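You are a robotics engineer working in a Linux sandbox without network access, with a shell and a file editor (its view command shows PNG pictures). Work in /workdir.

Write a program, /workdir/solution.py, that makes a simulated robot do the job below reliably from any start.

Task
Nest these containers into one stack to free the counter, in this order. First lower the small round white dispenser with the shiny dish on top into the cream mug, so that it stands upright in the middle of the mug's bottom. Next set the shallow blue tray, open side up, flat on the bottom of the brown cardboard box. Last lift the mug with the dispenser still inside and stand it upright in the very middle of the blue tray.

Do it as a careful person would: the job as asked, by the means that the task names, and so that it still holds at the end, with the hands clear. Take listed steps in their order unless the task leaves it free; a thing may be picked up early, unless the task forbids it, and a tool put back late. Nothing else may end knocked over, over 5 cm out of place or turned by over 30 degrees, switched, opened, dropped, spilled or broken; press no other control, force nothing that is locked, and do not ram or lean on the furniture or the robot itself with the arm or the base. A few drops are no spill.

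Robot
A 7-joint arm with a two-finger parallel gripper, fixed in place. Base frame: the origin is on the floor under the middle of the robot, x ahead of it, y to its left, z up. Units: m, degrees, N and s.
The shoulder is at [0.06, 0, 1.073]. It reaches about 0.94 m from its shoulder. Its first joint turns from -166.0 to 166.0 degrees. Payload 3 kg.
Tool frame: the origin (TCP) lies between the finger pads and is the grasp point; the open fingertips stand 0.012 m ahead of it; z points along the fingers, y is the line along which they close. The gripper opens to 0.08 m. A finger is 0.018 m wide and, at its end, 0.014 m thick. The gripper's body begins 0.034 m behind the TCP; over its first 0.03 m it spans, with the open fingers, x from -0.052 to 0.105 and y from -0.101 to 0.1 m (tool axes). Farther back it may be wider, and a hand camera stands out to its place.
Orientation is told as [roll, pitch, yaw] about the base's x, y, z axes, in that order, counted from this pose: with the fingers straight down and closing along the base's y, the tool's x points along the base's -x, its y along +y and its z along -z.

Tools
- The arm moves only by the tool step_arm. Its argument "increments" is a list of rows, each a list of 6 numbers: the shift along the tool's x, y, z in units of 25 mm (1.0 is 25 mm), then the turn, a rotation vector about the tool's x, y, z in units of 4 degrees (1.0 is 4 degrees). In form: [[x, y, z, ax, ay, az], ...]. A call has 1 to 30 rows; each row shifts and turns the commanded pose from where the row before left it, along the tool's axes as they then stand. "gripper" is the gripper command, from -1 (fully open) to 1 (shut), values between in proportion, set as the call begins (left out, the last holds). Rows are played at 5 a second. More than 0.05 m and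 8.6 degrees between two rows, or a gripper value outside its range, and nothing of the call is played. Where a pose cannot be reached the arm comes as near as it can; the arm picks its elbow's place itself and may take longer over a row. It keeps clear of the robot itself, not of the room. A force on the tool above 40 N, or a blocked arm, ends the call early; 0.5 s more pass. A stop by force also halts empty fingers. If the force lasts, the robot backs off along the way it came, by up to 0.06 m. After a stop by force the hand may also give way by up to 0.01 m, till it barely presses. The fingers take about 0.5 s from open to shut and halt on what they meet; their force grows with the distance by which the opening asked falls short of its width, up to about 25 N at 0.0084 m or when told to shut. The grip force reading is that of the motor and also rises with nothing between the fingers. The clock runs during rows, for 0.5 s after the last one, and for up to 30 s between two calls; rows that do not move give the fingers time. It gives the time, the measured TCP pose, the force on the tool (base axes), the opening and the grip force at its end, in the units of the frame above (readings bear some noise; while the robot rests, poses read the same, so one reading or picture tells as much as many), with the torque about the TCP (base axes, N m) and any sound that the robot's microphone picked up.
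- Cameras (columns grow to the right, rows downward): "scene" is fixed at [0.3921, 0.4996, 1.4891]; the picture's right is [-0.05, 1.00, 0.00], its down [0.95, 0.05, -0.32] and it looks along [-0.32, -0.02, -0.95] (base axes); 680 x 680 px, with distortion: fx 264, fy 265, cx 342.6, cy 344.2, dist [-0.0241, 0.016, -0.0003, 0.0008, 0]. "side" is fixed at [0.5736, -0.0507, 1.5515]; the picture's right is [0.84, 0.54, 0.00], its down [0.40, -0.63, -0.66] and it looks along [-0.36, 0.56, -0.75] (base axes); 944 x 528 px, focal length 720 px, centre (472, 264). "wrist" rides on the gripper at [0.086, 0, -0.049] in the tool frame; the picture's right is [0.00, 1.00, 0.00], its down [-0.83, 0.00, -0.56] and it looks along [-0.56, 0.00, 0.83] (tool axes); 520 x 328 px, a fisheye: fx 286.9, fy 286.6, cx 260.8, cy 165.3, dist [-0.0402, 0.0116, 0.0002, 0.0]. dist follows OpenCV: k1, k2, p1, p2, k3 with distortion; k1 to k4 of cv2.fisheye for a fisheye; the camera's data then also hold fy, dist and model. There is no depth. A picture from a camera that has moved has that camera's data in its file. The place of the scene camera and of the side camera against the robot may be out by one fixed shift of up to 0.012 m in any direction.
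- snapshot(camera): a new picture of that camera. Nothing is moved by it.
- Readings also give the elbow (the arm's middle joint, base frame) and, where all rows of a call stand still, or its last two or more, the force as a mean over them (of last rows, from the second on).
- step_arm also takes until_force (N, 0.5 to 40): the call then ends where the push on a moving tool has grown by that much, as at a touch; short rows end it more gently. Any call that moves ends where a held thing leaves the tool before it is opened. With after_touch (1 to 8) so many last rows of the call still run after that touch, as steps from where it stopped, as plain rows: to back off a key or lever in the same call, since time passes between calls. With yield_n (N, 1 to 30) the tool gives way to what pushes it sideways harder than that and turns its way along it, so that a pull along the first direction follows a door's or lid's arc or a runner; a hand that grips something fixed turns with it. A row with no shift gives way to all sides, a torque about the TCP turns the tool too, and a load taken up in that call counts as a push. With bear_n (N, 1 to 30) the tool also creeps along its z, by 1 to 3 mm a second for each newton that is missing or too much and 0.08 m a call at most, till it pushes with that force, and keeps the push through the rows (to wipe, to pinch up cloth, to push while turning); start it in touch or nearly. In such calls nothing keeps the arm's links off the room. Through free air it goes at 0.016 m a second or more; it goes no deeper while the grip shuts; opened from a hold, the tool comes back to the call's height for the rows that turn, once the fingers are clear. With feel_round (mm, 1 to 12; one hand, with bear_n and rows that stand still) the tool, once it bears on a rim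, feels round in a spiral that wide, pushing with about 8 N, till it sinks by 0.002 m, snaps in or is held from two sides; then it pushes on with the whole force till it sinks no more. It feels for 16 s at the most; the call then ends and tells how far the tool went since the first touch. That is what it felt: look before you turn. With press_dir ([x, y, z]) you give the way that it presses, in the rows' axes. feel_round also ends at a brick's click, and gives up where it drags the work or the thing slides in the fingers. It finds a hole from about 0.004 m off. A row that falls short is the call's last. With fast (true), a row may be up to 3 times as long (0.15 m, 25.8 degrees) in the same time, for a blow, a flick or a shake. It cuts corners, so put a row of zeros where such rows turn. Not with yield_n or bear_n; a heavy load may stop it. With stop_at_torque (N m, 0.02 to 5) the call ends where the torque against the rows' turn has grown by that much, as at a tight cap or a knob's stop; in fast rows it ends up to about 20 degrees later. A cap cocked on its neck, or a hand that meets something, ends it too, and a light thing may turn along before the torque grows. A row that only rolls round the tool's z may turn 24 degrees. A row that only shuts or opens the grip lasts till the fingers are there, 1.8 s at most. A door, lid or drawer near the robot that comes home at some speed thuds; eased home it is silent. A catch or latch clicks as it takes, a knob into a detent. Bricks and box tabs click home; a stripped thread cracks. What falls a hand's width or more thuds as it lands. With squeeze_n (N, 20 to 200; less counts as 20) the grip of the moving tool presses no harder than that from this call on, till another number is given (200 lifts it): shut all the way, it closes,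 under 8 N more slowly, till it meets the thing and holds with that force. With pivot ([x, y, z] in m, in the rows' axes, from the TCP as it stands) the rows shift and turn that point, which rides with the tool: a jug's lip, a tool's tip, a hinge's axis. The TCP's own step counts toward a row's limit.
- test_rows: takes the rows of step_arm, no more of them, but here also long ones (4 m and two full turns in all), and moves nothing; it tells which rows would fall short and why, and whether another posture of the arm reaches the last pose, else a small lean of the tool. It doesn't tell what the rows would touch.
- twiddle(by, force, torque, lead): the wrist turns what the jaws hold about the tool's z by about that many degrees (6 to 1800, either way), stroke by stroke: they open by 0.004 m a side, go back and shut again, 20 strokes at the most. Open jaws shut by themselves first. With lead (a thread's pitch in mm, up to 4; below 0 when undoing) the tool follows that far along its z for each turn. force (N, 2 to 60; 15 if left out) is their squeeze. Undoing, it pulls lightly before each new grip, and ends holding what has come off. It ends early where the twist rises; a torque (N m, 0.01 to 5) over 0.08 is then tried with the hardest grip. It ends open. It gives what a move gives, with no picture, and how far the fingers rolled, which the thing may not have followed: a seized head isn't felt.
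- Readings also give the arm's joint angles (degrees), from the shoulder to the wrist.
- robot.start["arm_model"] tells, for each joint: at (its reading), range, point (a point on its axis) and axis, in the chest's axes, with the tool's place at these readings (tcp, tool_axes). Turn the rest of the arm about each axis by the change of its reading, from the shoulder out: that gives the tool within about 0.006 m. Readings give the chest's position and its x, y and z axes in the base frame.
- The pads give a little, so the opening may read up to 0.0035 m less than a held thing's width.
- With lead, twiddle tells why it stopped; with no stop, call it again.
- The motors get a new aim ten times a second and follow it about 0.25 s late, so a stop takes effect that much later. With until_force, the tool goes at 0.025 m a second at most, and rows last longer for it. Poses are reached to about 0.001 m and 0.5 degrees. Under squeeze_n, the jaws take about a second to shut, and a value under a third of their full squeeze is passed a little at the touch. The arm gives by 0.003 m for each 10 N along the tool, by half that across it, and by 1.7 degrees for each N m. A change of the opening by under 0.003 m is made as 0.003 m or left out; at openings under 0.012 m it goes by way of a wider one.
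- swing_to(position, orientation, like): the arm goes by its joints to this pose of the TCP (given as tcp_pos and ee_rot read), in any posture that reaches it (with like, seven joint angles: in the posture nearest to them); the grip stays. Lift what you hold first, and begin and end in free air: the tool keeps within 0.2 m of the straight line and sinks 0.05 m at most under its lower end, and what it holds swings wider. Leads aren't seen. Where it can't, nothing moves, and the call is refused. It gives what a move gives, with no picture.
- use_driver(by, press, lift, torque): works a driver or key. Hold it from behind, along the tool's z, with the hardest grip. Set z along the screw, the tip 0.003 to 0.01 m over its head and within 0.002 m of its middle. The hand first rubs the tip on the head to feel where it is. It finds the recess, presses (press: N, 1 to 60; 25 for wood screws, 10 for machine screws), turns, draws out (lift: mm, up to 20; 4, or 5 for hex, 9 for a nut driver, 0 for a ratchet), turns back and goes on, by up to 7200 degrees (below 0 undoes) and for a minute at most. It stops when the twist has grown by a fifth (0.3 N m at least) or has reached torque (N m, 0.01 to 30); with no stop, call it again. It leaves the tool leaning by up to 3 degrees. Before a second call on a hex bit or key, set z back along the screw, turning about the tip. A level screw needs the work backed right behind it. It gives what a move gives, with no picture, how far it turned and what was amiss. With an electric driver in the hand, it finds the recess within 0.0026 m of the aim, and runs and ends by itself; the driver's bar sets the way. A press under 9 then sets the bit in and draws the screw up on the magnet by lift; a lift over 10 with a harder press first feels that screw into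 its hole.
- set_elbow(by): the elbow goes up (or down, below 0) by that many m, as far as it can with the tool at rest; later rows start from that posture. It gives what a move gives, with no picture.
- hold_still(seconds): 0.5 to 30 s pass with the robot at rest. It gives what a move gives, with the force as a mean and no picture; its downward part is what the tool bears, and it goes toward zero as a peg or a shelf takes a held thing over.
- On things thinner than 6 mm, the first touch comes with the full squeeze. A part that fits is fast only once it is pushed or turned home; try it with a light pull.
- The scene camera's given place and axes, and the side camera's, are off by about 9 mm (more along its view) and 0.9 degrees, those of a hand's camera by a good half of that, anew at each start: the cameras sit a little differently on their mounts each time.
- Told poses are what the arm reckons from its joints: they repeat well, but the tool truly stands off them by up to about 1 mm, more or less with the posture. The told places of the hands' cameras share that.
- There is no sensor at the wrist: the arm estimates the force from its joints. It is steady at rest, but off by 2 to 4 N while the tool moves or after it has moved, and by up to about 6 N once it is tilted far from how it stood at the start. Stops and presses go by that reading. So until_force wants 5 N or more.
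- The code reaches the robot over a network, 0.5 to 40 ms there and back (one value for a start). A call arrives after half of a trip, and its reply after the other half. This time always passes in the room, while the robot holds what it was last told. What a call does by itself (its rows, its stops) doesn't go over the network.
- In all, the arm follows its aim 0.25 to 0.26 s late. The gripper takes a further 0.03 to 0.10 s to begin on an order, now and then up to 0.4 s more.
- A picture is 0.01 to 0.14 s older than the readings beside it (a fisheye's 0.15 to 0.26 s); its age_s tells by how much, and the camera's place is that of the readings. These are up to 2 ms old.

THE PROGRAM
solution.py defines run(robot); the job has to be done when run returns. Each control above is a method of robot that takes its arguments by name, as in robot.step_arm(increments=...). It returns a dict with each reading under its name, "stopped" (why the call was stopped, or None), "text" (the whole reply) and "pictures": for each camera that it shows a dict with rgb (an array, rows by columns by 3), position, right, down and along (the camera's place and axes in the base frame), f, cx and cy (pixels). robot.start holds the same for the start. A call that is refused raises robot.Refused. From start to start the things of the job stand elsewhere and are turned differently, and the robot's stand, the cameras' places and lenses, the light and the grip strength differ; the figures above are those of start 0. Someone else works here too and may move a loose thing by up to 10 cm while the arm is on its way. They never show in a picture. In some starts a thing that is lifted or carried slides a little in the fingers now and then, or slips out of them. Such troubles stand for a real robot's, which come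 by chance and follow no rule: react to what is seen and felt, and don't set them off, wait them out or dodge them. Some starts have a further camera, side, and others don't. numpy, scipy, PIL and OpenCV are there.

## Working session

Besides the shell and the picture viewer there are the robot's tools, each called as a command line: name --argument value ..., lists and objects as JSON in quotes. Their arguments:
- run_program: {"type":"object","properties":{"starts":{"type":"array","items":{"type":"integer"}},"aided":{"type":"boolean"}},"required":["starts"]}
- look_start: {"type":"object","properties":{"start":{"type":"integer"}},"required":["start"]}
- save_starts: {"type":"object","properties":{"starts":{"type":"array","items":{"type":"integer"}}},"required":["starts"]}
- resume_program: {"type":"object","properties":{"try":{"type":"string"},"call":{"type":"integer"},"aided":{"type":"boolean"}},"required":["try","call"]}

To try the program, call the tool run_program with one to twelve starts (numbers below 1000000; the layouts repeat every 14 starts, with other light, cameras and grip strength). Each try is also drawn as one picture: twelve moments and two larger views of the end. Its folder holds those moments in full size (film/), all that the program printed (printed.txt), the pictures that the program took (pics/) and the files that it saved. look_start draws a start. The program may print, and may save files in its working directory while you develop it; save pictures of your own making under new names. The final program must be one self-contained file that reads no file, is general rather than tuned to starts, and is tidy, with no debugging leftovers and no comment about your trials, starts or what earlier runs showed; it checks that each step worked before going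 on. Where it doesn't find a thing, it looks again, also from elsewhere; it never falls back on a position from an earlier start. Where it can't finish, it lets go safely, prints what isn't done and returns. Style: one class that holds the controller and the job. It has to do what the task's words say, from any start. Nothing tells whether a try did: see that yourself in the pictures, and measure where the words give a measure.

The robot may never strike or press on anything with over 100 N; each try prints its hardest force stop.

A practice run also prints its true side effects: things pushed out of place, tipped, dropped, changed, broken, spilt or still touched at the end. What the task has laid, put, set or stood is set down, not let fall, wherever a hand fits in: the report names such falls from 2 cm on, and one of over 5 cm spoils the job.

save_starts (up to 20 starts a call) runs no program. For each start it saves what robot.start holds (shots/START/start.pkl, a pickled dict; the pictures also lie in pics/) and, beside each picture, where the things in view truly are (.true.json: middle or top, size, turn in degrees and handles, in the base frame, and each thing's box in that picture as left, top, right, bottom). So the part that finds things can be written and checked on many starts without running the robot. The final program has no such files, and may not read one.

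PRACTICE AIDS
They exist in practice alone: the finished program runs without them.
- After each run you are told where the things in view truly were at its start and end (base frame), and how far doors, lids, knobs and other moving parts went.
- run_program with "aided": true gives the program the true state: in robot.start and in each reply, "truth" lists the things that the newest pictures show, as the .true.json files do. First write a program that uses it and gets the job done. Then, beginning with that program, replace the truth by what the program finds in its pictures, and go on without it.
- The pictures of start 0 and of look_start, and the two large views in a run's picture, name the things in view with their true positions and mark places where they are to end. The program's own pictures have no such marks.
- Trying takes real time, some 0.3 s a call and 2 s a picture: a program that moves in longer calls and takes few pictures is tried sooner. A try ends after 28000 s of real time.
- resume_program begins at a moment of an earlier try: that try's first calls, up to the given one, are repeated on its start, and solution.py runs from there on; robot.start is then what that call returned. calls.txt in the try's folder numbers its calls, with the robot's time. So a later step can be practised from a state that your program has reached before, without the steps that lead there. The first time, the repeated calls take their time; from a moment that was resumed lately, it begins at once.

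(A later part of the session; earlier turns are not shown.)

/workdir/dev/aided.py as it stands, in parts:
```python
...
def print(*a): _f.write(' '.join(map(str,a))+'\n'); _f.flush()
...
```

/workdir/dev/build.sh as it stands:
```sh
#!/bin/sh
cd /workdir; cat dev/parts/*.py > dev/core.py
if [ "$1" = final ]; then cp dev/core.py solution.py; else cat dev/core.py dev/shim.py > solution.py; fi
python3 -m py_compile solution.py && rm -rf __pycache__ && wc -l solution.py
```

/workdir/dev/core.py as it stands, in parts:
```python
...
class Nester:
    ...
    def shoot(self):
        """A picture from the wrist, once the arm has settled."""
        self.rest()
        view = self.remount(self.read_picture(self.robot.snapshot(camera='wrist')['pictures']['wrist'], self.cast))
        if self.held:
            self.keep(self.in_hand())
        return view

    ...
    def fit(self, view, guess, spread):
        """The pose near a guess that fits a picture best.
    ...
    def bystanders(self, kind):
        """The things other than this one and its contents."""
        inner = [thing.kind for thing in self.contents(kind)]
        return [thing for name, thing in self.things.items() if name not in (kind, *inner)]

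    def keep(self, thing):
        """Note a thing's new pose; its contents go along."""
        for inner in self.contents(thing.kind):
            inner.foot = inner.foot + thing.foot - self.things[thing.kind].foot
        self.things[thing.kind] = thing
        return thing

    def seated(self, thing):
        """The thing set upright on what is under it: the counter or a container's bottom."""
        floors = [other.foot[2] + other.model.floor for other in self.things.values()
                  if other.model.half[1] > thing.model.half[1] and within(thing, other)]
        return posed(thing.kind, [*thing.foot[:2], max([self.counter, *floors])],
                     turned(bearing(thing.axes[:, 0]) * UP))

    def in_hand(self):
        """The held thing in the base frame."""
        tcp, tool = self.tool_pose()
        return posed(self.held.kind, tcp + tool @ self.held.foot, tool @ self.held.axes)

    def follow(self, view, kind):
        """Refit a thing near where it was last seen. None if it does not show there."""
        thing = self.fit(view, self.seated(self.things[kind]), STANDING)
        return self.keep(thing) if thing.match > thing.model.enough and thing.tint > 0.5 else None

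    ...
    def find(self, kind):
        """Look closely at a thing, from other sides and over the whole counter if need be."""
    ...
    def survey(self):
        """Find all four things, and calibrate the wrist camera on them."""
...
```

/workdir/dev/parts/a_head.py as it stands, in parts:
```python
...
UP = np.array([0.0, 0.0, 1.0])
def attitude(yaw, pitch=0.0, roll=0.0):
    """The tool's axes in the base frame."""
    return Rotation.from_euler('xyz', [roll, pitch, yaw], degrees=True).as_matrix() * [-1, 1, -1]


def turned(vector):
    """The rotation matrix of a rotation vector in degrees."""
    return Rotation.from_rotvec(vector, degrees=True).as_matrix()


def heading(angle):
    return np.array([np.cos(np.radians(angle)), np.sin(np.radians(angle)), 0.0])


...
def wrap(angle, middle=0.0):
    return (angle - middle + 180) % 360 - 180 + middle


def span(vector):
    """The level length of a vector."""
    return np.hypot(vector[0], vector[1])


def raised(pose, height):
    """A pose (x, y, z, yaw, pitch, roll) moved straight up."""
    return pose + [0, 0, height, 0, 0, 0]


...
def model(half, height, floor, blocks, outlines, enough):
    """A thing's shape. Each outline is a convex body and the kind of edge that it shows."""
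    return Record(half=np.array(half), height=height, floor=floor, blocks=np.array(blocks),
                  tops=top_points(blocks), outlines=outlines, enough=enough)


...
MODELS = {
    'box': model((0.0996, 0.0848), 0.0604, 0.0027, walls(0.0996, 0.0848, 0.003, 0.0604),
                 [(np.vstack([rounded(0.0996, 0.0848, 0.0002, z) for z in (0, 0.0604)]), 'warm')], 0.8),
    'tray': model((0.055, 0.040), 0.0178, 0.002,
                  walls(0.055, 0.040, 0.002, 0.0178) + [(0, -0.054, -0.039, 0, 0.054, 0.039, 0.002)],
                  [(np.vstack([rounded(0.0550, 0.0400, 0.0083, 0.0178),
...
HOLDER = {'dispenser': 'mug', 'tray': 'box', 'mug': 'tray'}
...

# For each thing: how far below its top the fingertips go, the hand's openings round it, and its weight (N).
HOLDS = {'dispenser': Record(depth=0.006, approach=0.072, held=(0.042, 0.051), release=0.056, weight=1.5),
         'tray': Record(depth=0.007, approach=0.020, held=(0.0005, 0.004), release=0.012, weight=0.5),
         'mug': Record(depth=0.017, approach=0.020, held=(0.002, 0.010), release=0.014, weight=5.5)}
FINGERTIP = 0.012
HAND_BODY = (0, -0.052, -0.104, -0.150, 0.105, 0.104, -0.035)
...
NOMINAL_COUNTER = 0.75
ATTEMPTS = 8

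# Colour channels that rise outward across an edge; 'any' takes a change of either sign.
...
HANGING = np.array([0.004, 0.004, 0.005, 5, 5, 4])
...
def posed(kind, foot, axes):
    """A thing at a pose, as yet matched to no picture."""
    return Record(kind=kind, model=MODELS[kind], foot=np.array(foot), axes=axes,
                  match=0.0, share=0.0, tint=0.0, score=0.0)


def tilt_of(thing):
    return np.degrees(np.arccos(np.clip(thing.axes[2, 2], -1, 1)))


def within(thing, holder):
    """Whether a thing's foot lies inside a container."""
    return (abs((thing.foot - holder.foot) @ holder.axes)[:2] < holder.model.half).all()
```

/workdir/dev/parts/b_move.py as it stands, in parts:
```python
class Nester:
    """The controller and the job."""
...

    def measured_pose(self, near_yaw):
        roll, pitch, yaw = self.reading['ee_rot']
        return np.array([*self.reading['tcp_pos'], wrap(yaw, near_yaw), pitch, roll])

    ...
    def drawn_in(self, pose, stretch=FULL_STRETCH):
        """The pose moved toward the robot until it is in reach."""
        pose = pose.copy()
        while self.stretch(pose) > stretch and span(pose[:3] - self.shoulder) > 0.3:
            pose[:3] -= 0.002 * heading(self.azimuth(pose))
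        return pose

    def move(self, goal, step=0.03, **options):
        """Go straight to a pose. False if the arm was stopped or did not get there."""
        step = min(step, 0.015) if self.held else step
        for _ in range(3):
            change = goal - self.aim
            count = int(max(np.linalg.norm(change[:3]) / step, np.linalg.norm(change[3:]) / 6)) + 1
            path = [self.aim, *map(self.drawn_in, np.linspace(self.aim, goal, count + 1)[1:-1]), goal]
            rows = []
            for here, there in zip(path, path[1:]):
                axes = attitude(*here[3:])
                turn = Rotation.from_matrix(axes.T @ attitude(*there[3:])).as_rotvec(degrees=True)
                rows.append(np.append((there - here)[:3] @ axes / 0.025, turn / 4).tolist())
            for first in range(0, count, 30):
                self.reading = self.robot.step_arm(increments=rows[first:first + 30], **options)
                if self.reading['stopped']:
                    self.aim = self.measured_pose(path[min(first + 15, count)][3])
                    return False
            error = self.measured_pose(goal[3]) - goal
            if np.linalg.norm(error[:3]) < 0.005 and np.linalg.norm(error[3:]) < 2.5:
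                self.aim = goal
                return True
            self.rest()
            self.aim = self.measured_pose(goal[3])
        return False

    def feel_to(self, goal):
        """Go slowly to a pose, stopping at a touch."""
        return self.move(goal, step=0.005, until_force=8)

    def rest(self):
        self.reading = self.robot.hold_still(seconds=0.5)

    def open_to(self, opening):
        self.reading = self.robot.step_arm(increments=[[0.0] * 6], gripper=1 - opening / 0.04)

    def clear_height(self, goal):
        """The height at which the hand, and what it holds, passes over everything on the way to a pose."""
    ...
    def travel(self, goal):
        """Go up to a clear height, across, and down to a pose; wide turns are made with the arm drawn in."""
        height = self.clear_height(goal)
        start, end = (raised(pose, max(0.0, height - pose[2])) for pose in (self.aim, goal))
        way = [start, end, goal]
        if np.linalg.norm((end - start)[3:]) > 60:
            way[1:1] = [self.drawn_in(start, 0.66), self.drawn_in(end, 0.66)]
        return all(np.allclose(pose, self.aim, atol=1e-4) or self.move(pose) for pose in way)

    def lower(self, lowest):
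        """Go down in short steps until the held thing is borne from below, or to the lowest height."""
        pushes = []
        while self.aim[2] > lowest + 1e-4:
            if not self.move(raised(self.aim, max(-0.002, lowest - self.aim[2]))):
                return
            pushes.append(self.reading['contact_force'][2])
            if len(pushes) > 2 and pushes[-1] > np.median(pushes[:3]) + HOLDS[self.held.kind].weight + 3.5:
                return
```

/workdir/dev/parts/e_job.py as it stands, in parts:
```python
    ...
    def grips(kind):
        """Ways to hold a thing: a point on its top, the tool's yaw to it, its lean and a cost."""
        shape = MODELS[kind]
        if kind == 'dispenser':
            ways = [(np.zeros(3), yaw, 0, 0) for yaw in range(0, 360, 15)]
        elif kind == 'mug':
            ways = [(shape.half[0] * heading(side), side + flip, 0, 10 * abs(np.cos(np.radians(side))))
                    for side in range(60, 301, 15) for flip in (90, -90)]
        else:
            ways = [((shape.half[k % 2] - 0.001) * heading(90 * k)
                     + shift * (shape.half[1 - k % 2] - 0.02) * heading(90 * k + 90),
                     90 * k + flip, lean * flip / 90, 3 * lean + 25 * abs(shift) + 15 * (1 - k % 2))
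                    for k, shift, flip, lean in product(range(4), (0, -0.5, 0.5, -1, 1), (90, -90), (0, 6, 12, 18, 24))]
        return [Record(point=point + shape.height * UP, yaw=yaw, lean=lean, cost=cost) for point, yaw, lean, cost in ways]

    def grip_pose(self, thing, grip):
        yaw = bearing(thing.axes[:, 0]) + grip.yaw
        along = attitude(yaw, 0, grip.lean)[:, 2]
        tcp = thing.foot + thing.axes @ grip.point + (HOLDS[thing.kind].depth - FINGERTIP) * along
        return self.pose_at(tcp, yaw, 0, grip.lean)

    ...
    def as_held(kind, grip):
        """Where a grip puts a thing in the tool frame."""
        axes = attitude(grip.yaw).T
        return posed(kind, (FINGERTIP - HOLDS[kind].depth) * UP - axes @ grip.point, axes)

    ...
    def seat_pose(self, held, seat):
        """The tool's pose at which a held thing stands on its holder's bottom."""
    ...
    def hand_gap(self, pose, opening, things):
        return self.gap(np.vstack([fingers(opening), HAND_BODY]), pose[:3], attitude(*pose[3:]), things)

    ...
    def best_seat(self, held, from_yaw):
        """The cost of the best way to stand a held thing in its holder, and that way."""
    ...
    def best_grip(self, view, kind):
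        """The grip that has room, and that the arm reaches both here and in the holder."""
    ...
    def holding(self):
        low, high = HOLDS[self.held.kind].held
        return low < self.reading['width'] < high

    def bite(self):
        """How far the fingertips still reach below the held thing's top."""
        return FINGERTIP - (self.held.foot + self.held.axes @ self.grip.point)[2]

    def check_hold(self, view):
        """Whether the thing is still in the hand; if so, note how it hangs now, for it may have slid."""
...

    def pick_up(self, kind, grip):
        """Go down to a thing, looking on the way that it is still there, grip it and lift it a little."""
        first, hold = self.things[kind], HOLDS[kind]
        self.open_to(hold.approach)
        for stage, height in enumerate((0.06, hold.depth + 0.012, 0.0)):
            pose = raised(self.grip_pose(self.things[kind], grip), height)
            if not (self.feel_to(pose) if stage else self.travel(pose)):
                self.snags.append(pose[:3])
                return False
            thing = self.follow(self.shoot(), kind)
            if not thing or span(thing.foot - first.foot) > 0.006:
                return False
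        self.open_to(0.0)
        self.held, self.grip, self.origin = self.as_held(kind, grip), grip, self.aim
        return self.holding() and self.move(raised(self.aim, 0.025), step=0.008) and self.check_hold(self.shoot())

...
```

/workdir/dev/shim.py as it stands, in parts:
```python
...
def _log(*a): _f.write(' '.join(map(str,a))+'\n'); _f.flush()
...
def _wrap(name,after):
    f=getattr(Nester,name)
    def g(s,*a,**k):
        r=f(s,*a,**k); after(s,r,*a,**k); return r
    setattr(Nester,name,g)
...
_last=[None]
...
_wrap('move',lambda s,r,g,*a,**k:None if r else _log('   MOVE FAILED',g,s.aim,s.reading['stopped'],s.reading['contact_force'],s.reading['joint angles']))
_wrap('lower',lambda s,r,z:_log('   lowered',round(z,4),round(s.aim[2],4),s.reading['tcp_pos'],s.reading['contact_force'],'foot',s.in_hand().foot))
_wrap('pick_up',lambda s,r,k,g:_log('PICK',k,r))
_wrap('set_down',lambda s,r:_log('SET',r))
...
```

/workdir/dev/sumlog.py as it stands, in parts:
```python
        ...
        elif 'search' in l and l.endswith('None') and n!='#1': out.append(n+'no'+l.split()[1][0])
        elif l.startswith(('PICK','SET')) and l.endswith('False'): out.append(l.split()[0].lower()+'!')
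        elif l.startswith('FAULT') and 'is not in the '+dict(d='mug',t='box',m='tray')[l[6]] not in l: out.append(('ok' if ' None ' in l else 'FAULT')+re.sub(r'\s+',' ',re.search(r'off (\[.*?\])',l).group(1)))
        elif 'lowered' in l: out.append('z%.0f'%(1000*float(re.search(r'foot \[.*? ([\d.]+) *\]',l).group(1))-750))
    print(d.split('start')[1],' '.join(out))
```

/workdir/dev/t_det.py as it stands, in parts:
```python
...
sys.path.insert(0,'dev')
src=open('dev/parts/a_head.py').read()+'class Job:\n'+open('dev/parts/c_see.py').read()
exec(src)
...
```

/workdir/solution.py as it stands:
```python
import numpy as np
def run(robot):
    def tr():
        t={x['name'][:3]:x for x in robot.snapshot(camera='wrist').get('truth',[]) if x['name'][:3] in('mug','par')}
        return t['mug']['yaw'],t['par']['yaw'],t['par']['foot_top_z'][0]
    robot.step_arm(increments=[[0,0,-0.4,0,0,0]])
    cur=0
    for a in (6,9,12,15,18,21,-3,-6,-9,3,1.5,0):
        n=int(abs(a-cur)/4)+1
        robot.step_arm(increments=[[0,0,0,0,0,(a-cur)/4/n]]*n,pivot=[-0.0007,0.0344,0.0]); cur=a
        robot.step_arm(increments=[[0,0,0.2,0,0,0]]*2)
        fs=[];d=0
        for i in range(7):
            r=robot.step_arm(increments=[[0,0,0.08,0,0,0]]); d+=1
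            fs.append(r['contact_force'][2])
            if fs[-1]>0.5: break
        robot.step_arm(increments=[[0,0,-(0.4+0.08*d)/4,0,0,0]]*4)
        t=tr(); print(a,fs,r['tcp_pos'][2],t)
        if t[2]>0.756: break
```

```bash
cd /workdir && python3 - <<'E'
import sys; sys.path.insert(0,'dev'); from ed import sub
s=open('dev/parts/b_move.py').read()
a=s.index('    def move(self, goal'); b=s.index('    def feel_to')
s=s[:a]+'''    def drive(self, goal, step=0.03, **options):
        """Send the tool straight to a pose. False if it was stopped on the way."""
        change, step = goal - self.aim, min(step, 0.015) if self.held else step
        count = int(max(np.linalg.norm(change[:3]) / step, np.linalg.norm(change[3:]) / 6)) + 1
        path = [self.aim, *map(self.drawn_in, np.linspace(self.aim, goal, count + 1)[1:-1]), goal]
        rows = []
        for here, there in zip(path, path[1:]):
            axes = attitude(*here[3:])
            turn = Rotation.from_matrix(axes.T @ attitude(*there[3:])).as_rotvec(degrees=True)
            rows.append(np.append((there - here)[:3] @ axes / 0.025, turn / 4).tolist())
        for first in range(0, count, 30):
            self.reading = self.robot.step_arm(increments=rows[first:first + 30], **options)
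            if self.reading['stopped']:
                self.aim = self.measured_pose(path[min(first + 15, count)][3])
                return False
        self.aim = goal
        return True

    def move(self, goal, **options):
        """Go straight to a pose. False if the tool was stopped or did not get there."""
        for _ in range(3):
            if not self.drive(goal, **options):
                break
            error = self.measured_pose(goal[3]) - goal
            if np.linalg.norm(error[:3]) < 0.005 and np.linalg.norm(error[3:]) < 2.5:
                return True
            self.rest()
            self.aim = self.measured_pose(goal[3])
        return False

'''+s[b:]
a=s.index('    def lower(self')
s=s[:a]+'''    def lower(self, lowest, snug):
        """Go down in short steps until the held thing is borne from below, or to the lowest height.

        Below the height from which it may fit snugly, only a firmer push ends the way down.
        """
        hold, pushes = HOLDS[self.held.kind], []
        while self.height() > lowest + 0.0005 and self.aim[2] > lowest - 0.008:
            if not self.drive(raised(self.aim, max(-0.002, lowest - self.height()))):
                return
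            pushes.append(self.reading['contact_force'][2])
            if pushes[-1] - np.median(pushes[:3]) > (hold.firm if self.height() < snug else hold.light):
                break
        self.drive(raised(self.aim, max(0.0, self.height() - self.aim[2] - 0.001)))

'''
s=s.replace('''    def measured_pose(self, near_yaw):''','''    def height(self):
        return self.reading['tcp_pos'][2]

    def measured_pose(self, near_yaw):''')
open('dev/parts/b_move.py','w').write(s)
sub('a_head.py',('''# For each thing: how far below its top the fingertips go, the hand's openings round it, and its weight (N).
HOLDS = {'dispenser': Record(depth=0.006, approach=0.072, held=(0.042, 0.051), release=0.056, weight=1.5),
         'tray': Record(depth=0.007, approach=0.020, held=(0.0005, 0.004), release=0.012, weight=0.5),
         'mug': Record(depth=0.017, approach=0.020, held=(0.002, 0.010), release=0.014, weight=5.5)}''',
'''# For each thing: how far below its top the fingertips go, the hand's openings round it,
# and the rise in the push from below (N) at which it is set down lightly or pressed home.
HOLDS = {'dispenser': Record(depth=0.006, approach=0.072, held=(0.042, 0.051), release=0.056, light=5, firm=5),
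         'tray': Record(depth=0.007, approach=0.020, held=(0.0005, 0.004), release=0.012, light=4, firm=4),
         'mug': Record(depth=0.017, approach=0.020, held=(0.002, 0.010), release=0.014, light=9, firm=20)}'''))
s=open('dev/parts/e_job.py').read()
a=s.index('    def pick_up(')
s=s[:a]+'''    def holder_lifted(self, view):
        """Whether the container that the held thing stood in has come up with it."""
        holder = self.things[HOLDER[self.held.kind]]
        if not within(self.in_hand(), holder):
            return False
        stayed, came = (self.fit(view, posed(holder.kind, holder.foot + rise * UP, holder.axes), HANGING)
                        for rise in (0, LIFT))
        return came.score > stayed.score

    def grasp(self, kind, grip):
        """Go down to a thing, looking on the way that it is still there, and shut the fingers on it."""
        first, hold = self.things[kind], HOLDS[kind]
        self.open_to(hold.approach)
        for stage, height in enumerate((0.06, hold.depth + 0.012, 0.0)):
            pose = raised(self.grip_pose(self.things[kind], grip), height)
            if not (self.feel_to(pose) if stage else self.travel(pose)):
                self.snags.append(pose[:3])
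                return False
            thing = self.follow(self.shoot(), kind)
            if not thing or span(thing.foot - first.foot) > 0.006:
                return False
        self.open_to(0.0)
        self.held, self.grip, self.origin = self.as_held(kind, grip), grip, self.aim
        return self.holding()

    def lift(self, slack):
        """Lift the gripped thing a little. True if it hangs free and has slid by less than the slack."""
        if not self.move(raised(self.aim, LIFT), step=0.008):
            return False
        view = self.shoot()
        return (self.check_hold(view) and self.bite() > HOLDS[self.held.kind].depth - slack
                and not self.holder_lifted(view))

    def line_up(self, seat, height):
        """Bring the held thing over its seat, by pictures that show it together with its holder."""
        holder = HOLDER[self.held.kind]
        first = self.things[holder]
        tolerance = 0.002 if height < 0.03 or holder == 'mug' else 0.009
        for _ in range(3):
            view = self.shoot()
            if not self.check_hold(view):
                return False
            seen = self.follow(view, holder)
            if not seen or span(seen.foot - first.foot) > 0.01:
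                return False
            error = raised(self.seat_pose(self.held, seat), height) - self.measured_pose(self.aim[3])
            error[3] = wrap(error[3])
            if not self.move(self.aim + error, step=0.005):
                return False
            if span(error) < tolerance and np.linalg.norm(error[3:]) < 1.5:
                break
        return True

    def lower_in(self):
        """Lower the held thing to its holder's bottom, or as far as the hand fits. False if it lands higher."""
        kind = self.held.kind
        holder = self.things[HOLDER[kind]]
        bottom, inside = holder.foot[2] + holder.model.floor, 0.011
        way = self.in_hand().foot[2] - bottom
        depths = np.arange(0, way + 0.004, 0.0005)
        free = [self.hand_gap(raised(self.measured_pose(0), -depth), HOLDS[kind].release,
                              self.bystanders(kind)) > 0.0015 for depth in depths]
        lowest, snug = self.height() - depths[:np.cumprod(free).sum()].max(initial=0), self.height() - way + inside
        if self.aim[2] > lowest + 0.045 and not self.feel_to(raised(self.aim, lowest + 0.012 - self.aim[2])):
            return False
        self.lower(lowest, snug)
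        return self.holding() and (self.height() < max(lowest + 0.008, snug)
                                   or self.check_hold(self.shoot()) and self.in_hand().foot[2] < bottom + inside)

    def set_down(self):
        """Carry the held thing to its holder and lower it in. True when it is to be let go."""
        cost, seat = self.best_seat(self.held, self.aim[3])
        if cost == np.inf:
            return False
        pose = self.seat_pose(self.held, seat)
        height = self.clear_height(pose) - pose[2]
        if not (self.travel(raised(pose, height)) and self.line_up(seat, height)):
            return False
        if self.held.kind != 'mug':
            return self.lower_in()
        near = MODELS['tray'].height + 0.008
        self.feel_to(raised(self.aim, near - height))
        for tries_left in (2, 1, 0):
            if not self.line_up(seat, near):
                return False
            if self.lower_in() or not self.holding() or self.bite() < 0.005 or not tries_left:
                return True
            self.move(raised(self.aim, 0.012), step=0.005)

    def deliver(self):
        """Set the held thing down in its holder, looking for the holder anew if that fails."""
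        for tries_left in (2, 1, 0):
            if self.set_down():
                return True
            if not (self.holding() and tries_left):
                return False
            self.find(HOLDER[self.held.kind])

    def put_back(self):
        """Stand the held thing where it was taken from."""
        above = raised(self.origin, LIFT)
        if self.holding() and (span(self.aim - above) < 0.002 and self.aim[2] < above[2] + 0.002 or self.travel(above)):
            self.lower(self.origin[2] - 0.01, self.origin[2] + 0.002)

    def let_go(self):
        """Open the fingers a little and go straight up, clear of what they held."""
        thing = self.in_hand()
        self.open_to(HOLDS[thing.kind].release if self.holding() else HOLDS[thing.kind].approach)
        self.keep(self.seated(thing))
        self.held = None
        self.move(raised(self.aim, 0.03), step=0.008)

    # The job

    def fault(self, view, kind):
        """What is wrong with the way that a thing stands in its holder, or None."""
        holder = self.things[HOLDER[kind]]
        if not within(self.things[kind], holder):
            return f'the {kind} is not in the {holder.kind}'
        thing = self.fit(view, self.things[kind], HANGING)
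        if kind != 'dispenser' and (tilt_of(thing) > 5 or thing.foot[2] > holder.foot[2] + holder.model.floor + 0.005):
            return f'the {kind} does not stand flat in the {holder.kind}'
        if span(self.things[kind].foot - holder.foot) > {'dispenser': 0.01, 'tray': 0.04, 'mug': 0.005}[kind]:
            return f'the {kind} is not in the middle of the {holder.kind}'
        return None

    def nest(self, kind):
        """Bring a thing into its holder, starting afresh until it is seen to stand there."""
        holder = HOLDER[kind]
        for attempt in range(ATTEMPTS + 1):
            if not within(self.things[kind], self.things[holder]):
                self.find(holder)
            view = self.find(kind)
            fault = self.fault(view, kind)
            if fault is None:
                return
            if attempt == ATTEMPTS:
                raise RuntimeError(fault)
            if self.grasp(kind, self.best_grip(view, kind)):
                if not (self.lift(slack=0.004 + 0.0005 * attempt) and self.deliver()):
                    self.put_back()
            if self.held:
                self.let_go()
            self.travel(raised(self.aim, max(0.0, self.clear_height(self.aim) - self.aim[2])))
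            self.open_to(0.08)

    def work(self):
        """Do the three steps in their order, look the stack over, and end with the hand empty and clear."""
        to_do = list(HOLDER)
        try:
            self.survey()
            for kind in HOLDER:
                self.nest(kind)
                to_do.remove(kind)
            to_do = [kind for kind in HOLDER if self.fault(self.find(kind), kind)]
        except (RuntimeError, self.robot.Refused) as reason:
            print(f'Stopped: {reason}.')
            if self.held:
                self.put_back()
                self.let_go()
        else:
            if not to_do:
                print('Done: the dispenser stands in the mug, the mug in the tray and the tray in the box.')
        for kind in to_do:
            print(f'Not done: the {kind} into the {HOLDER[kind]}.')
        self.travel(self.drawn_in(raised(self.aim, max(0.0, self.counter + 0.28 - self.aim[2])), 0.69))


def run(robot):
    Nester(robot).work()
'''
open('dev/parts/e_job.py','w').write(s)
sub('a_head.py',('ATTEMPTS = 8\n','LIFT = 0.025\nATTEMPTS = 8\n'))
s=open('dev/shim.py').read()
s=s.replace("lambda s,r,z:_log('   lowered',round(z,4)","lambda s,r,z,sn:_log('   lowered',round(z,4)")
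s=s.replace("_wrap('pick_up',lambda s,r,k,g:_log('PICK',k,r))","_wrap('grasp',lambda s,r,k,g:_log('PICK',k,r))\n_wrap('lift',lambda s,r,**k:_log('LIFT',r))\n_wrap('holder_lifted',lambda s,r,v:_log('CAME',r) if r else None)\n_wrap('drive',lambda s,r,g,*a,**k:_log('      d',s.reading['tcp_pos'][2],s.reading['contact_force']) if not a and not k and s.held else None)")
open('dev/shim.py','w').write(s)
s=open('dev/sumlog.py').read()
s=s.replace("('PICK','SET')","('PICK','SET','LIFT')").replace("        elif 'lowered' in l","        elif l.startswith('CAME'): out.append('CAME')\n        elif 'lowered' in l")
open('dev/sumlog.py','w').write(s)
E
sh dev/build.sh; grep -n "def keep" -B22 dev/core.py | head -5; awk 'length>120{print FILENAME": "FNR}' dev/core.py
```

```text
1045 solution.py
570-                    lever[:, [column, column + 1, 6, column + 2]] = own[:, [0, 1, 2, 5]]
571-                    turn = wrap(2 * (bearing(thing.axes[:, 0]) - bearing(last.axes[:, 0]))) / 2
572-                    offsets = offsets + own @ [*(thing.foot - last.foot), 0, 0, turn * (thing.kind not in ROUND)]
573-                normal += lever.T @ (sure[:, None] * lever)
574-                right += lever.T @ (sure * offsets)
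dev/core.py: 717
```

```bash
cd /workdir && python3 - <<'E'
import sys; sys.path.insert(0,'dev'); from ed import sub
sub('b_move.py',('''        height = self.clear_height(goal)
        start, end''','''        across = span(goal - self.aim) > 0.003 or np.linalg.norm((goal - self.aim)[3:]) > 3
        height = self.clear_height(goal) if across else min(self.aim[2], goal[2])
        start, end'''))
sub('e_job.py',('''        above = raised(self.origin, LIFT)
        if self.holding() and (span(self.aim - above) < 0.002 and self.aim[2] < above[2] + 0.002 or self.travel(above)):
''','''        if self.holding() and self.travel(raised(self.origin, LIFT)):
'''),
('''    def holder_lifted(self, view):
        """Whether the container that the held thing stood in has come up with it."""
        holder = self.things[HOLDER[self.held.kind]]
        if not within(self.in_hand(), holder):
            return False
        stayed, came = (self.fit(view, posed(holder.kind, holder.foot + rise * UP, holder.axes), HANGING)
                        for rise in (0, LIFT))
''','''    def tray_came_up(self, view):
        """Whether the tray, which fits the mug snugly, has been lifted with it."""
        tray = self.things['tray']
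        if self.held.kind != 'mug' or not within(self.in_hand(), tray):
            return False
        stayed, came = (self.fit(view, posed('tray', tray.foot + rise * UP, tray.axes), HANGING) for rise in (0, LIFT))
'''),('self.holder_lifted(view)','self.tray_came_up(view)'),
('''        return [Record(point=point + shape.height * UP, yaw=yaw, lean=lean, cost=cost) for point, yaw, lean, cost in ways]''',
'''        return [Record(point=point + shape.height * UP, yaw=yaw, lean=lean, cost=cost)
                for point, yaw, lean, cost in ways]'''))
s=open('dev/shim.py').read().replace("'holder_lifted'","'tray_came_up'"); open('dev/shim.py','w').write(s)
E
sh dev/build.sh; awk 'length>120{print FILENAME": "FNR}' dev/core.py
```

```text
1045 solution.py
```

run_program --starts '[2,20,21,22,23,24,25,26,27,28,29,31]'

```text
start 2: the program ran to its end; ended at 180 s after 170 calls; force stops 0; side effects: none; picture: runs/011_start2/film.png
truly, at the start (base frame, m): alcohol dispenser middle [0.373, 0.465, 0.784], turned -70.0 degrees; mug middle [0.386, 0.25, 0.797], turned 5.0 degrees; parts tray middle [0.455, 0.746, 0.759], turned -93.0 degrees; box for repaired phones top [0.568, 0.56, 0.752], turned 0.0 degrees; notebook middle [0.638, 0.37, 0.756], turned 85.0 degrees
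truly, at the end (base frame, m): alcohol dispenser middle [0.564, 0.558, 0.796], turned -82.0 degrees; mug middle [0.584, 0.564, 0.802], turned 3.0 degrees; parts tray middle [0.567, 0.563, 0.762], turned -177.0 degrees; box for repaired phones top [0.568, 0.561, 0.752], turned 0.0 degrees; box for repaired phones middle [0.568, 0.561, 0.78], turned 0.0 degrees; notebook middle [0.638, 0.37, 0.756], turned 85.0 degrees; pliers middle [0.627, 0.722, 0.758], turned -15.0 degrees; insulating tape middle [0.508, 0.86, 0.759], turned 0.0 degrees
truly, parts that move: orange cupboard door turns from 0 (shut) to 100 (open) degrees: 0 at the start, 0 to 0 on the way, 0 at the end
Done: the dispenser stands in the mug, the mug in the tray and the tray in the box.

start 20: the program ran to its end; ended at 173 s after 168 calls; force stops 0; side effects: none; picture: runs/011_start20/film.png
truly, at the start (base frame, m): alcohol dispenser middle [0.327, 0.416, 0.784], turned 108.0 degrees; mug middle [0.321, 0.318, 0.797], turned -180.0 degrees; parts tray middle [0.309, 0.602, 0.76], turned 71.0 degrees; box for repaired phones top [0.57, 0.5, 0.752], turned 0.0 degrees
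truly, at the end (base frame, m): alcohol dispenser middle [0.569, 0.501, 0.796], turned 96.0 degrees; mug middle [0.553, 0.502, 0.802], turned 180.0 degrees; parts tray middle [0.571, 0.502, 0.762], turned 0.0 degrees; box for repaired phones top [0.57, 0.501, 0.752], turned 0.0 degrees; box for repaired phones middle [0.57, 0.501, 0.78], turned 0.0 degrees; pliers middle [0.629, 0.662, 0.758], turned -15.0 degrees; notebook middle [0.64, 0.31, 0.756], turned 85.0 degrees; insulating tape middle [0.51, 0.8, 0.759], turned 0.0 degrees
truly, parts that move: orange cupboard door turns from 0 (shut) to 100 (open) degrees: 0 at the start, 0 to 0 on the way, 0 at the end
Done: the dispenser stands in the mug, the mug in the tray and the tray in the box.

start 21: the program ran to its end; ended at 183 s after 177 calls; force stops 0; side effects: none; picture: runs/011_start21/film.png
truly, at the start (base frame, m): alcohol dispenser middle [0.392, 0.347, 0.784], turned -131.0 degrees; mug middle [0.386, 0.222, 0.797], turned -30.0 degrees; parts tray middle [0.314, 0.6, 0.76], turned 74.0 degrees; box for repaired phones top [0.521, 0.529, 0.752], turned -179.0 degrees
truly, at the end (base frame, m): alcohol dispenser middle [0.521, 0.528, 0.796], turned -107.0 degrees; mug middle [0.54, 0.528, 0.802], turned -1.0 degrees; parts tray middle [0.522, 0.528, 0.762], turned 1.0 degrees; box for repaired phones top [0.522, 0.53, 0.752], turned -179.0 degrees; box for repaired phones middle [0.522, 0.53, 0.78], turned -179.0 degrees; pliers middle [0.589, 0.672, 0.758], turned -15.0 degrees; notebook middle [0.6, 0.32, 0.756], turned 85.0 degrees; insulating tape middle [0.47, 0.81, 0.759], turned 0.0 degrees; cotton bud pot middle [0.73, 0.82, 0.797], turned 0.0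 degrees
truly, parts that move: orange cupboard door turns from 0 (shut) to 100 (open) degrees: 0 at the start, 0 to 0 on the way, 0 at the end
Done: the dispenser stands in the mug, the mug in the tray and the tray in the box.

start 22: the program ran to its end; ended at 172 s after 162 calls; force stops 0; side effects: none; picture: runs/011_start22/film.png
truly, at the start (base frame, m): alcohol dispenser middle [0.316, 0.393, 0.784], turned -36.0 degrees; mug middle [0.327, 0.218, 0.797], turned -121.0 degrees; parts tray middle [0.344, 0.587, 0.759], turned 13.0 degrees; box for repaired phones top [0.57, 0.407, 0.752], turned 0.0 degrees; box for repaired phones middle [0.57, 0.407, 0.78], turned 0.0 degrees
truly, at the end (base frame, m): alcohol dispenser middle [0.571, 0.406, 0.796], turned -95.0 degrees; mug middle [0.551, 0.405, 0.802], turned 180.0 degrees; parts tray middle [0.57, 0.405, 0.762], turned 0.0 degrees; box for repaired phones top [0.57, 0.407, 0.752], turned 0.0 degrees; box for repaired phones middle [0.57, 0.407, 0.78], turned 0.0 degrees; pliers middle [0.629, 0.569, 0.758], turned -15.0 degrees; notebook middle [0.64, 0.217, 0.756], turned 85.0 degrees; insulating tape middle [0.51, 0.707, 0.759], turned 0.0 degrees
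truly, parts that move: orange cupboard door turns from 0 (shut) to 100 (open) degrees: 0 at the start, 0 to 0 on the way, 0 at the end
Done: the dispenser stands in the mug, the mug in the tray and the tray in the box.

start 23: the program ran to its end; ended at 173 s after 162 calls; force stops 0; side effects: none; picture: runs/011_start23/film.png
truly, at the start (base frame, m): alcohol dispenser middle [0.363, 0.472, 0.784], turned -34.0 degrees; mug middle [0.352, 0.296, 0.797], turned 158.0 degrees; parts tray middle [0.382, 0.572, 0.759], turned -4.0 degrees; box for repaired phones top [0.57, 0.455, 0.752], turned 0.0 degrees; box for repaired phones middle [0.57, 0.455, 0.78], turned 0.0 degrees; notebook middle [0.64, 0.265, 0.756], turned 85.0 degrees
truly, at the end (base frame, m): alcohol dispenser middle [0.571, 0.457, 0.796], turned -22.0 degrees; mug middle [0.553, 0.456, 0.802], turned 177.0 degrees; parts tray middle [0.57, 0.455, 0.762], turned 0.0 degrees; box for repaired phones top [0.57, 0.456, 0.752], turned 0.0 degrees; box for repaired phones middle [0.57, 0.456, 0.78], turned 0.0 degrees; pliers middle [0.629, 0.617, 0.758], turned -15.0 degrees; notebook middle [0.64, 0.265, 0.756], turned 85.0 degrees; insulating tape middle [0.51, 0.755, 0.759], turned 0.0 degrees
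truly, parts that move: orange cupboard door turns from 0 (shut) to 100 (open) degrees: 0 at the start, 0 to 0 on the way, 0 at the end
Done: the dispenser stands in the mug, the mug in the tray and the tray in the box.

start 24: the program ran to its end; ended at 199 s after 184 calls; force stops 0; side effects: none; picture: runs/011_start24/film.png
truly, at the start (base frame, m): alcohol dispenser middle [0.361, 0.512, 0.784], turned -60.0 degrees; mug middle [0.362, 0.388, 0.797], turned -132.0 degrees; parts tray middle [0.376, 0.831, 0.76], turned -22.0 degrees; box for repaired phones top [0.548, 0.51, 0.752], turned 0.0 degrees; notebook middle [0.618, 0.32, 0.756], turned 85.0 degrees
truly, at the end (base frame, m): alcohol dispenser middle [0.546, 0.513, 0.796], turned -122.0 degrees; mug middle [0.529, 0.511, 0.802], turned 179.0 degrees; parts tray middle [0.548, 0.511, 0.762], turned 0.0 degrees; box for repaired phones top [0.548, 0.51, 0.752], turned 0.0 degrees; box for repaired phones middle [0.548, 0.51, 0.78], turned 0.0 degrees; pliers middle [0.607, 0.672, 0.758], turned -15.0 degrees; notebook middle [0.618, 0.32, 0.756], turned 85.0 degrees; insulating tape middle [0.488, 0.81, 0.759], turned 0.0 degrees
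Done: the dispenser stands in the mug, the mug in the tray and the tray in the box.

start 25: the program ran to its end; ended at 194 s after 178 calls; force stops 0; side effects: none; picture: runs/011_start25/film.png
truly, at the start (base frame, m): alcohol dispenser middle [0.601, 0.003, 0.784], turned 119.0 degrees; mug middle [0.51, -0.073, 0.797], turned -56.0 degrees; parts tray middle [0.835, 0.345, 0.759], turned -113.0 degrees; box for repaired phones top [0.79, -0.016, 0.752], turned -45.0 degrees
truly, at the end (base frame, m): alcohol dispenser middle [0.792, -0.019, 0.796], turned 122.0 degrees; mug middle [0.804, -0.031, 0.802], turned -43.0 degrees; parts tray middle [0.791, -0.018, 0.762], turned 136.0 degrees; box for repaired phones top [0.79, -0.016, 0.752], turned -45.0 degrees; box for repaired phones middle [0.79, -0.016, 0.78], turned -45.0 degrees; pliers middle [0.946, 0.057, 0.758], turned -60.0 degrees; notebook middle [0.705, -0.2, 0.756], turned 40.0 degrees; cotton bud pot middle [1.096, 0.064, 0.797], turned -45.0 degrees; insulating tape middle [0.959, 0.239, 0.759], turned -45.0 degrees
Done: the dispenser stands in the mug, the mug in the tray and the tray in the box.

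start 26: the program ran to its end; ended at 228 s after 218 calls; force stops 0; side effects: none; picture: runs/011_start26/film.png
truly, at the start (base frame, m): alcohol dispenser middle [0.447, 0.439, 0.784], turned -11.0 degrees; mug middle [0.388, 0.302, 0.797], turned -63.0 degrees; parts tray middle [0.42, 0.556, 0.759], turned -7.0 degrees; box for repaired phones top [0.656, 0.56, 0.752], turned 0.0 degrees
truly, at the end (base frame, m): alcohol dispenser middle [0.653, 0.563, 0.796], turned 55.0 degrees; mug middle [0.674, 0.561, 0.802], turned -3.0 degrees; parts tray middle [0.657, 0.562, 0.762], turned 0.0 degrees; box for repaired phones top [0.656, 0.561, 0.752], turned 0.0 degrees; box for repaired phones middle [0.656, 0.561, 0.78], turned 0.0 degrees; notebook middle [0.726, 0.37, 0.756], turned 85.0 degrees; pliers middle [0.715, 0.722, 0.758], turned -15.0 degrees; insulating tape middle [0.596, 0.86, 0.759], turned 0.0 degrees
truly, parts that move: orange cupboard door turns from 0 (shut) to 100 (open) degrees: 0 at the start, 0 to 0 on the way, 0 at the end
Done: the dispenser stands in the mug, the mug in the tray and the tray in the box.

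start 27: the program ran to its end; ended at 173 s after 163 calls; force stops 0; side effects: none; picture: runs/011_start27/film.png
truly, at the start (base frame, m): alcohol dispenser middle [0.623, 0.101, 0.784], turned 44.0 degrees; mug middle [0.403, -0.063, 0.797], turned 154.0 degrees; parts tray middle [0.749, 0.285, 0.76], turned -162.0 degrees; box for repaired phones top [0.736, -0.015, 0.752], turned -45.0 degrees
truly, at the end (base frame, m): alcohol dispenser middle [0.737, -0.018, 0.796], turned 11.0 degrees; mug middle [0.724, -0.004, 0.802], turned 135.0 degrees; parts tray middle [0.736, -0.016, 0.762], turned 135.0 degrees; box for repaired phones top [0.737, -0.015, 0.752], turned -45.0 degrees; box for repaired phones middle [0.737, -0.015, 0.78], turned -45.0 degrees; pliers middle [0.893, 0.058, 0.758], turned -60.0 degrees; notebook middle [0.651, -0.199, 0.756], turned 40.0 degrees; insulating tape middle [0.906, 0.24, 0.759], turned -45.0 degrees; cotton bud pot middle [1.096, 0.064, 0.797], turned -45.0 degrees
Done: the dispenser stands in the mug, the mug in the tray and the tray in the box.

start 28: the program ran to its end; ended at 180 s after 168 calls; force stops 0; side effects: none; picture: runs/011_start28/film.png
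truly, at the start (base frame, m): alcohol dispenser middle [0.305, 0.304, 0.785], turned 116.0 degrees; mug middle [0.434, 0.294, 0.797], turned -91.0 degrees; parts tray middle [0.416, 0.719, 0.759], turned -91.0 degrees; box for repaired phones top [0.57, 0.472, 0.752], turned 0.0 degrees; box for repaired phones middle [0.57, 0.472, 0.78], turned 0.0 degrees; notebook middle [0.64, 0.282, 0.756], turned 85.0 degrees
truly, at the end (base frame, m): alcohol dispenser middle [0.571, 0.476, 0.796], turned 31.0 degrees; mug middle [0.552, 0.472, 0.802], turned -180.0 degrees; parts tray middle [0.571, 0.472, 0.762], turned -180.0 degrees; box for repaired phones top [0.57, 0.472, 0.752], turned 0.0 degrees; box for repaired phones middle [0.57, 0.472, 0.78], turned 0.0 degrees; pliers middle [0.629, 0.634, 0.758], turned -15.0 degrees; notebook middle [0.64, 0.282, 0.756], turned 85.0 degrees; insulating tape middle [0.51, 0.772, 0.759], turned 0.0 degrees
Done: the dispenser stands in the mug, the mug in the tray and the tray in the box.

start 29: the program ran to its end; ended at 257 s after 230 calls; force stops 0; side effects: none; picture: runs/011_start29/film.png
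truly, at the start (base frame, m): alcohol dispenser middle [0.379, 0.504, 0.784], turned -64.0 degrees; mug middle [0.347, 0.289, 0.797], turned 30.0 degrees; parts tray middle [0.326, 0.789, 0.76], turned -56.0 degrees; box for repaired phones top [0.57, 0.475, 0.752], turned 0.0 degrees
truly, at the end (base frame, m): alcohol dispenser middle [0.57, 0.477, 0.796], turned -113.0 degrees; mug middle [0.588, 0.476, 0.802], turned -2.0 degrees; parts tray middle [0.57, 0.476, 0.762], turned 0.0 degrees; box for repaired phones top [0.571, 0.476, 0.752], turned 0.0 degrees; box for repaired phones middle [0.571, 0.476, 0.78], turned 0.0 degrees; pliers middle [0.629, 0.637, 0.758], turned -15.0 degrees; notebook middle [0.64, 0.285, 0.756], turned 85.0 degrees; insulating tape middle [0.51, 0.775, 0.759], turned 0.0 degrees
Done: the dispenser stands in the mug, the mug in the tray and the tray in the box.

start 31: the program ran to its end; ended at 187 s after 171 calls; force stops 0; side effects: none; picture: runs/011_start31/film.png
truly, at the start (base frame, m): alcohol dispenser middle [0.409, 0.553, 0.784], turned 20.0 degrees; mug middle [0.476, 0.33, 0.797], turned -101.0 degrees; parts tray middle [0.364, 0.67, 0.759], turned 114.0 degrees; box for repaired phones top [0.611, 0.51, 0.752], turned 0.0 degrees
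truly, at the end (base frame, m): alcohol dispenser middle [0.612, 0.511, 0.796], turned -70.0 degrees; mug middle [0.595, 0.511, 0.802], turned 180.0 degrees; parts tray middle [0.614, 0.511, 0.762], turned -2.0 degrees; box for repaired phones top [0.611, 0.51, 0.752], turned 0.0 degrees; box for repaired phones middle [0.611, 0.51, 0.78], turned 0.0 degrees; notebook middle [0.681, 0.32, 0.756], turned 85.0 degrees; pliers middle [0.67, 0.672, 0.758], turned -15.0 degrees; insulating tape middle [0.551, 0.81, 0.759], turned 0.0 degrees; cotton bud pot middle [0.73, 0.82, 0.797], turned 0.0 degrees
Done: the dispenser stands in the mug, the mug in the tray and the tray in the box.
```

```bash
cd /workdir && python3 dev/sumlog.py 011; cat >> dev/shim.py <<'E'
class _Spy:
    def __init__(s,r): s.r=r; s.start=r.start; s.Refused=r.Refused
    def __getattr__(s,n):
        f=getattr(s.r,n)
        def g(**k):
            o=f(**k)
            t={x['name'][:3]:x for x in o.get('truth') or []}
            if 'mug' in t and 'alc' in t:
                m,d=t['mug'],t['alc']; off=np.array(d['centre'])-m['centre']+0.019*heading(m['yaw'])
                if span(off)<0.02:
                    line='TRUE off %s dz %.0f mugz %.3f tilt %s'%(np.round(off@turned(m['yaw']*UP)*1000)[:2],off[2]*1000,m['foot_top_z'][0],m['tilt'])
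                    if line!=_last[-1]: _log(line,n,k.get('gripper',''),'tcp',o.get('tcp_pos'),o.get('contact_force')); _last[1:]=[line]
            return o
        return g
_last.append(None)
_run=run
def run(robot): _run(_Spy(robot))
E
sh dev/build.sh
```

```text
2 |D b6 z34 ok[-1.9 -5.4 6.5] |T b5 z3 ok[0. 1.7 2.7] |M b17 z11 ok[-0.3 0.1 2. ] ok[-1.4 -5.1 6.5] ok[-1.2 2.3 2.7] ok[-0.3 0. 2. ]
20 |D b6 z34 ok[-1.8 -1.1 6.5] |T b12 z6 ok[1.2 1.5 2.7] |M b18 z6 ok[0.5 0.7 2. ] ok[-1.6 -1.2 6.5] ok[0.5 1.4 2.7] ok[0.7 0.6 2. ]
21 |D #7ffd pick! #9ffd |D b5 z34 ok[-0.2 -0.8 6.5] |T b9 z6 ok[ 0.4 -0.3 2.7] |M b18 z6 ok[0.7 0.1 2. ] ok[-0.4 -0.6 6.5] ok[-0.2 -1.2 2.7] ok[0.7 0.1 2. ]
22 |D b7 z34 ok[0.6 1.7 6.5] |T b8 z6 ok[0.5 0. 2.7] |M b17 z5 ok[-1. 1.1 2. ] ok[2.2 0.7 6.5] ok[-0.4 -2.3 2.7] ok[-1. 0.9 2. ]
23 |D b6 z35 ok[0.9 1.1 6.5] |T b7 z6 ok[ 0.4 -0.3 2.7] |M b18 z7 ok[0.7 1.1 2. ] ok[0.2 1.4 6.5] ok[ 0.1 -0.8 2.7] ok[0.6 1.1 2. ]
24 |D #9ffd pick! #11ffd |D b6 z34 ok[-2.5 0.4 6.5] |T b6 z4 ok[-0. -0.1 2.7] |M b20 z6 ok[-0.5 0.5 2. ] ok[-0.6 2.2 6.5] ok[-0.5 0.3 2.7] ok[-0.4 0.4 2. ]
25 |D b7 z34 ok[ 4.6 -2.1 8.1] |T #15fft pick! #17fft |T b7 z5 ok[ 1.7 -0.3 2.7] |M b17 z6 ok[ 1.2 -0.8 2. ] ok[ 0.4 -0.8 6.5] ok[ 0.2 -0.8 2.7] ok[ 1.3 -0.8 2. ]
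26 |D b6 z35 ok[-2.1 0.2 6.5] |T b6 #18SLIP set! #20fft |T b8 z6 ok[0.1 3.4 2.7] |M b16 #32SLIP set! #34ffm |M b17 b12 z6 ok[-0.2 -0.3 2. ] ok[-2.8 1.6 6.5] ok[0.3 1.4 2.7] ok[-0.1 -0.2 2. ]
27 |D b6 z34 ok[ 0.8 -1.4 6.5] |T b8 z6 ok[ 0.7 -1.5 2.7] |M b18 z6 ok[1. 0.2 2. ] ok[ 0.4 -2. 6.5] ok[-1. -1.8 2.7] ok[1.1 0.2 2. ]
28 |D b8 z35 ok[-4. 0.4 6.5] |T b7 z5 ok[0.9 0.4 2.7] |M b17 z5 ok[-0.4 0.2 2. ] ok[0.6 4. 6.5] ok[ 0.5 -0. 2.7] ok[-0.2 0.3 2. ]
29 |D b6 z34 #12nod ok[0. 0.4 6.5] |T #17SLIP lift! |T #21fft pick! #23fft |T b7 #27SLIP set! #29fft |T b8 z6 ok[-0.2 1.7 2.7] |M b17 z6 ok[0.4 0.5 2. ] ok[-0. 0.2 6.5] ok[-0.9 0.8 2.7] ok[0.3 0.5 2. ]
31 |D b7 z35 ok[ 0.6 -1.1 6.5] |T #15fft pick! #17fft |T b9 z7 ok[0.8 1.5 2.7] |M b20 z17 ok[-0.8 0.5 2. ] ok[-0.5 0.6 6.5] ok[3.1 0.7 2.7] ok[-0.9 0.4 2. ]
1062 solution.py
```

run_program --starts '[2,28]' --aided true

```text
start 2: the program ran to its end; ended at 183 s after 170 calls; force stops 0; side effects: none; picture: runs/012_start2/film.png
truly, at the start (base frame, m): alcohol dispenser middle [0.373, 0.465, 0.784], turned -70.0 degrees; mug middle [0.386, 0.25, 0.797], turned 5.0 degrees; parts tray middle [0.455, 0.746, 0.759], turned -93.0 degrees; box for repaired phones top [0.568, 0.56, 0.752], turned 0.0 degrees; notebook middle [0.638, 0.37, 0.756], turned 85.0 degrees
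truly, at the end (base frame, m): alcohol dispenser middle [0.567, 0.562, 0.796], turned -83.0 degrees; mug middle [0.586, 0.563, 0.802], turned 1.0 degrees; parts tray middle [0.569, 0.563, 0.762], turned -178.0 degrees; box for repaired phones top [0.568, 0.561, 0.752], turned 0.0 degrees; box for repaired phones middle [0.568, 0.561, 0.78], turned 0.0 degrees; notebook middle [0.638, 0.37, 0.756], turned 85.0 degrees; pliers middle [0.627, 0.722, 0.758], turned -15.0 degrees; insulating tape middle [0.508, 0.86, 0.759], turned 0.0 degrees
truly, parts that move: orange cupboard door turns from 0 (shut) to 100 (open) degrees: 0 at the start, 0 to 0 on the way, 0 at the end
Done: the dispenser stands in the mug, the mug in the tray and the tray in the box.

start 28: the program ran to its end; ended at 178 s after 168 calls; force stops 0; side effects: none; picture: runs/012_start28/film.png
truly, at the start (base frame, m): alcohol dispenser middle [0.305, 0.304, 0.785], turned 116.0 degrees; mug middle [0.434, 0.294, 0.797], turned -91.0 degrees; parts tray middle [0.416, 0.719, 0.759], turned -91.0 degrees; box for repaired phones top [0.57, 0.472, 0.752], turned 0.0 degrees; box for repaired phones middle [0.57, 0.472, 0.78], turned 0.0 degrees; notebook middle [0.64, 0.282, 0.756], turned 85.0 degrees
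truly, at the end (base frame, m): alcohol dispenser middle [0.57, 0.471, 0.796], turned 32.0 degrees; mug middle [0.552, 0.472, 0.802], turned -176.0 degrees; parts tray middle [0.571, 0.473, 0.762], turned 180.0 degrees; box for repaired phones top [0.57, 0.472, 0.752], turned 0.0 degrees; box for repaired phones middle [0.57, 0.472, 0.78], turned 0.0 degrees; pliers middle [0.629, 0.634, 0.758], turned -15.0 degrees; notebook middle [0.64, 0.282, 0.756], turned 85.0 degrees; insulating tape middle [0.51, 0.772, 0.759], turned 0.0 degrees
Done: the dispenser stands in the mug, the mug in the tray and the tray in the box.
```

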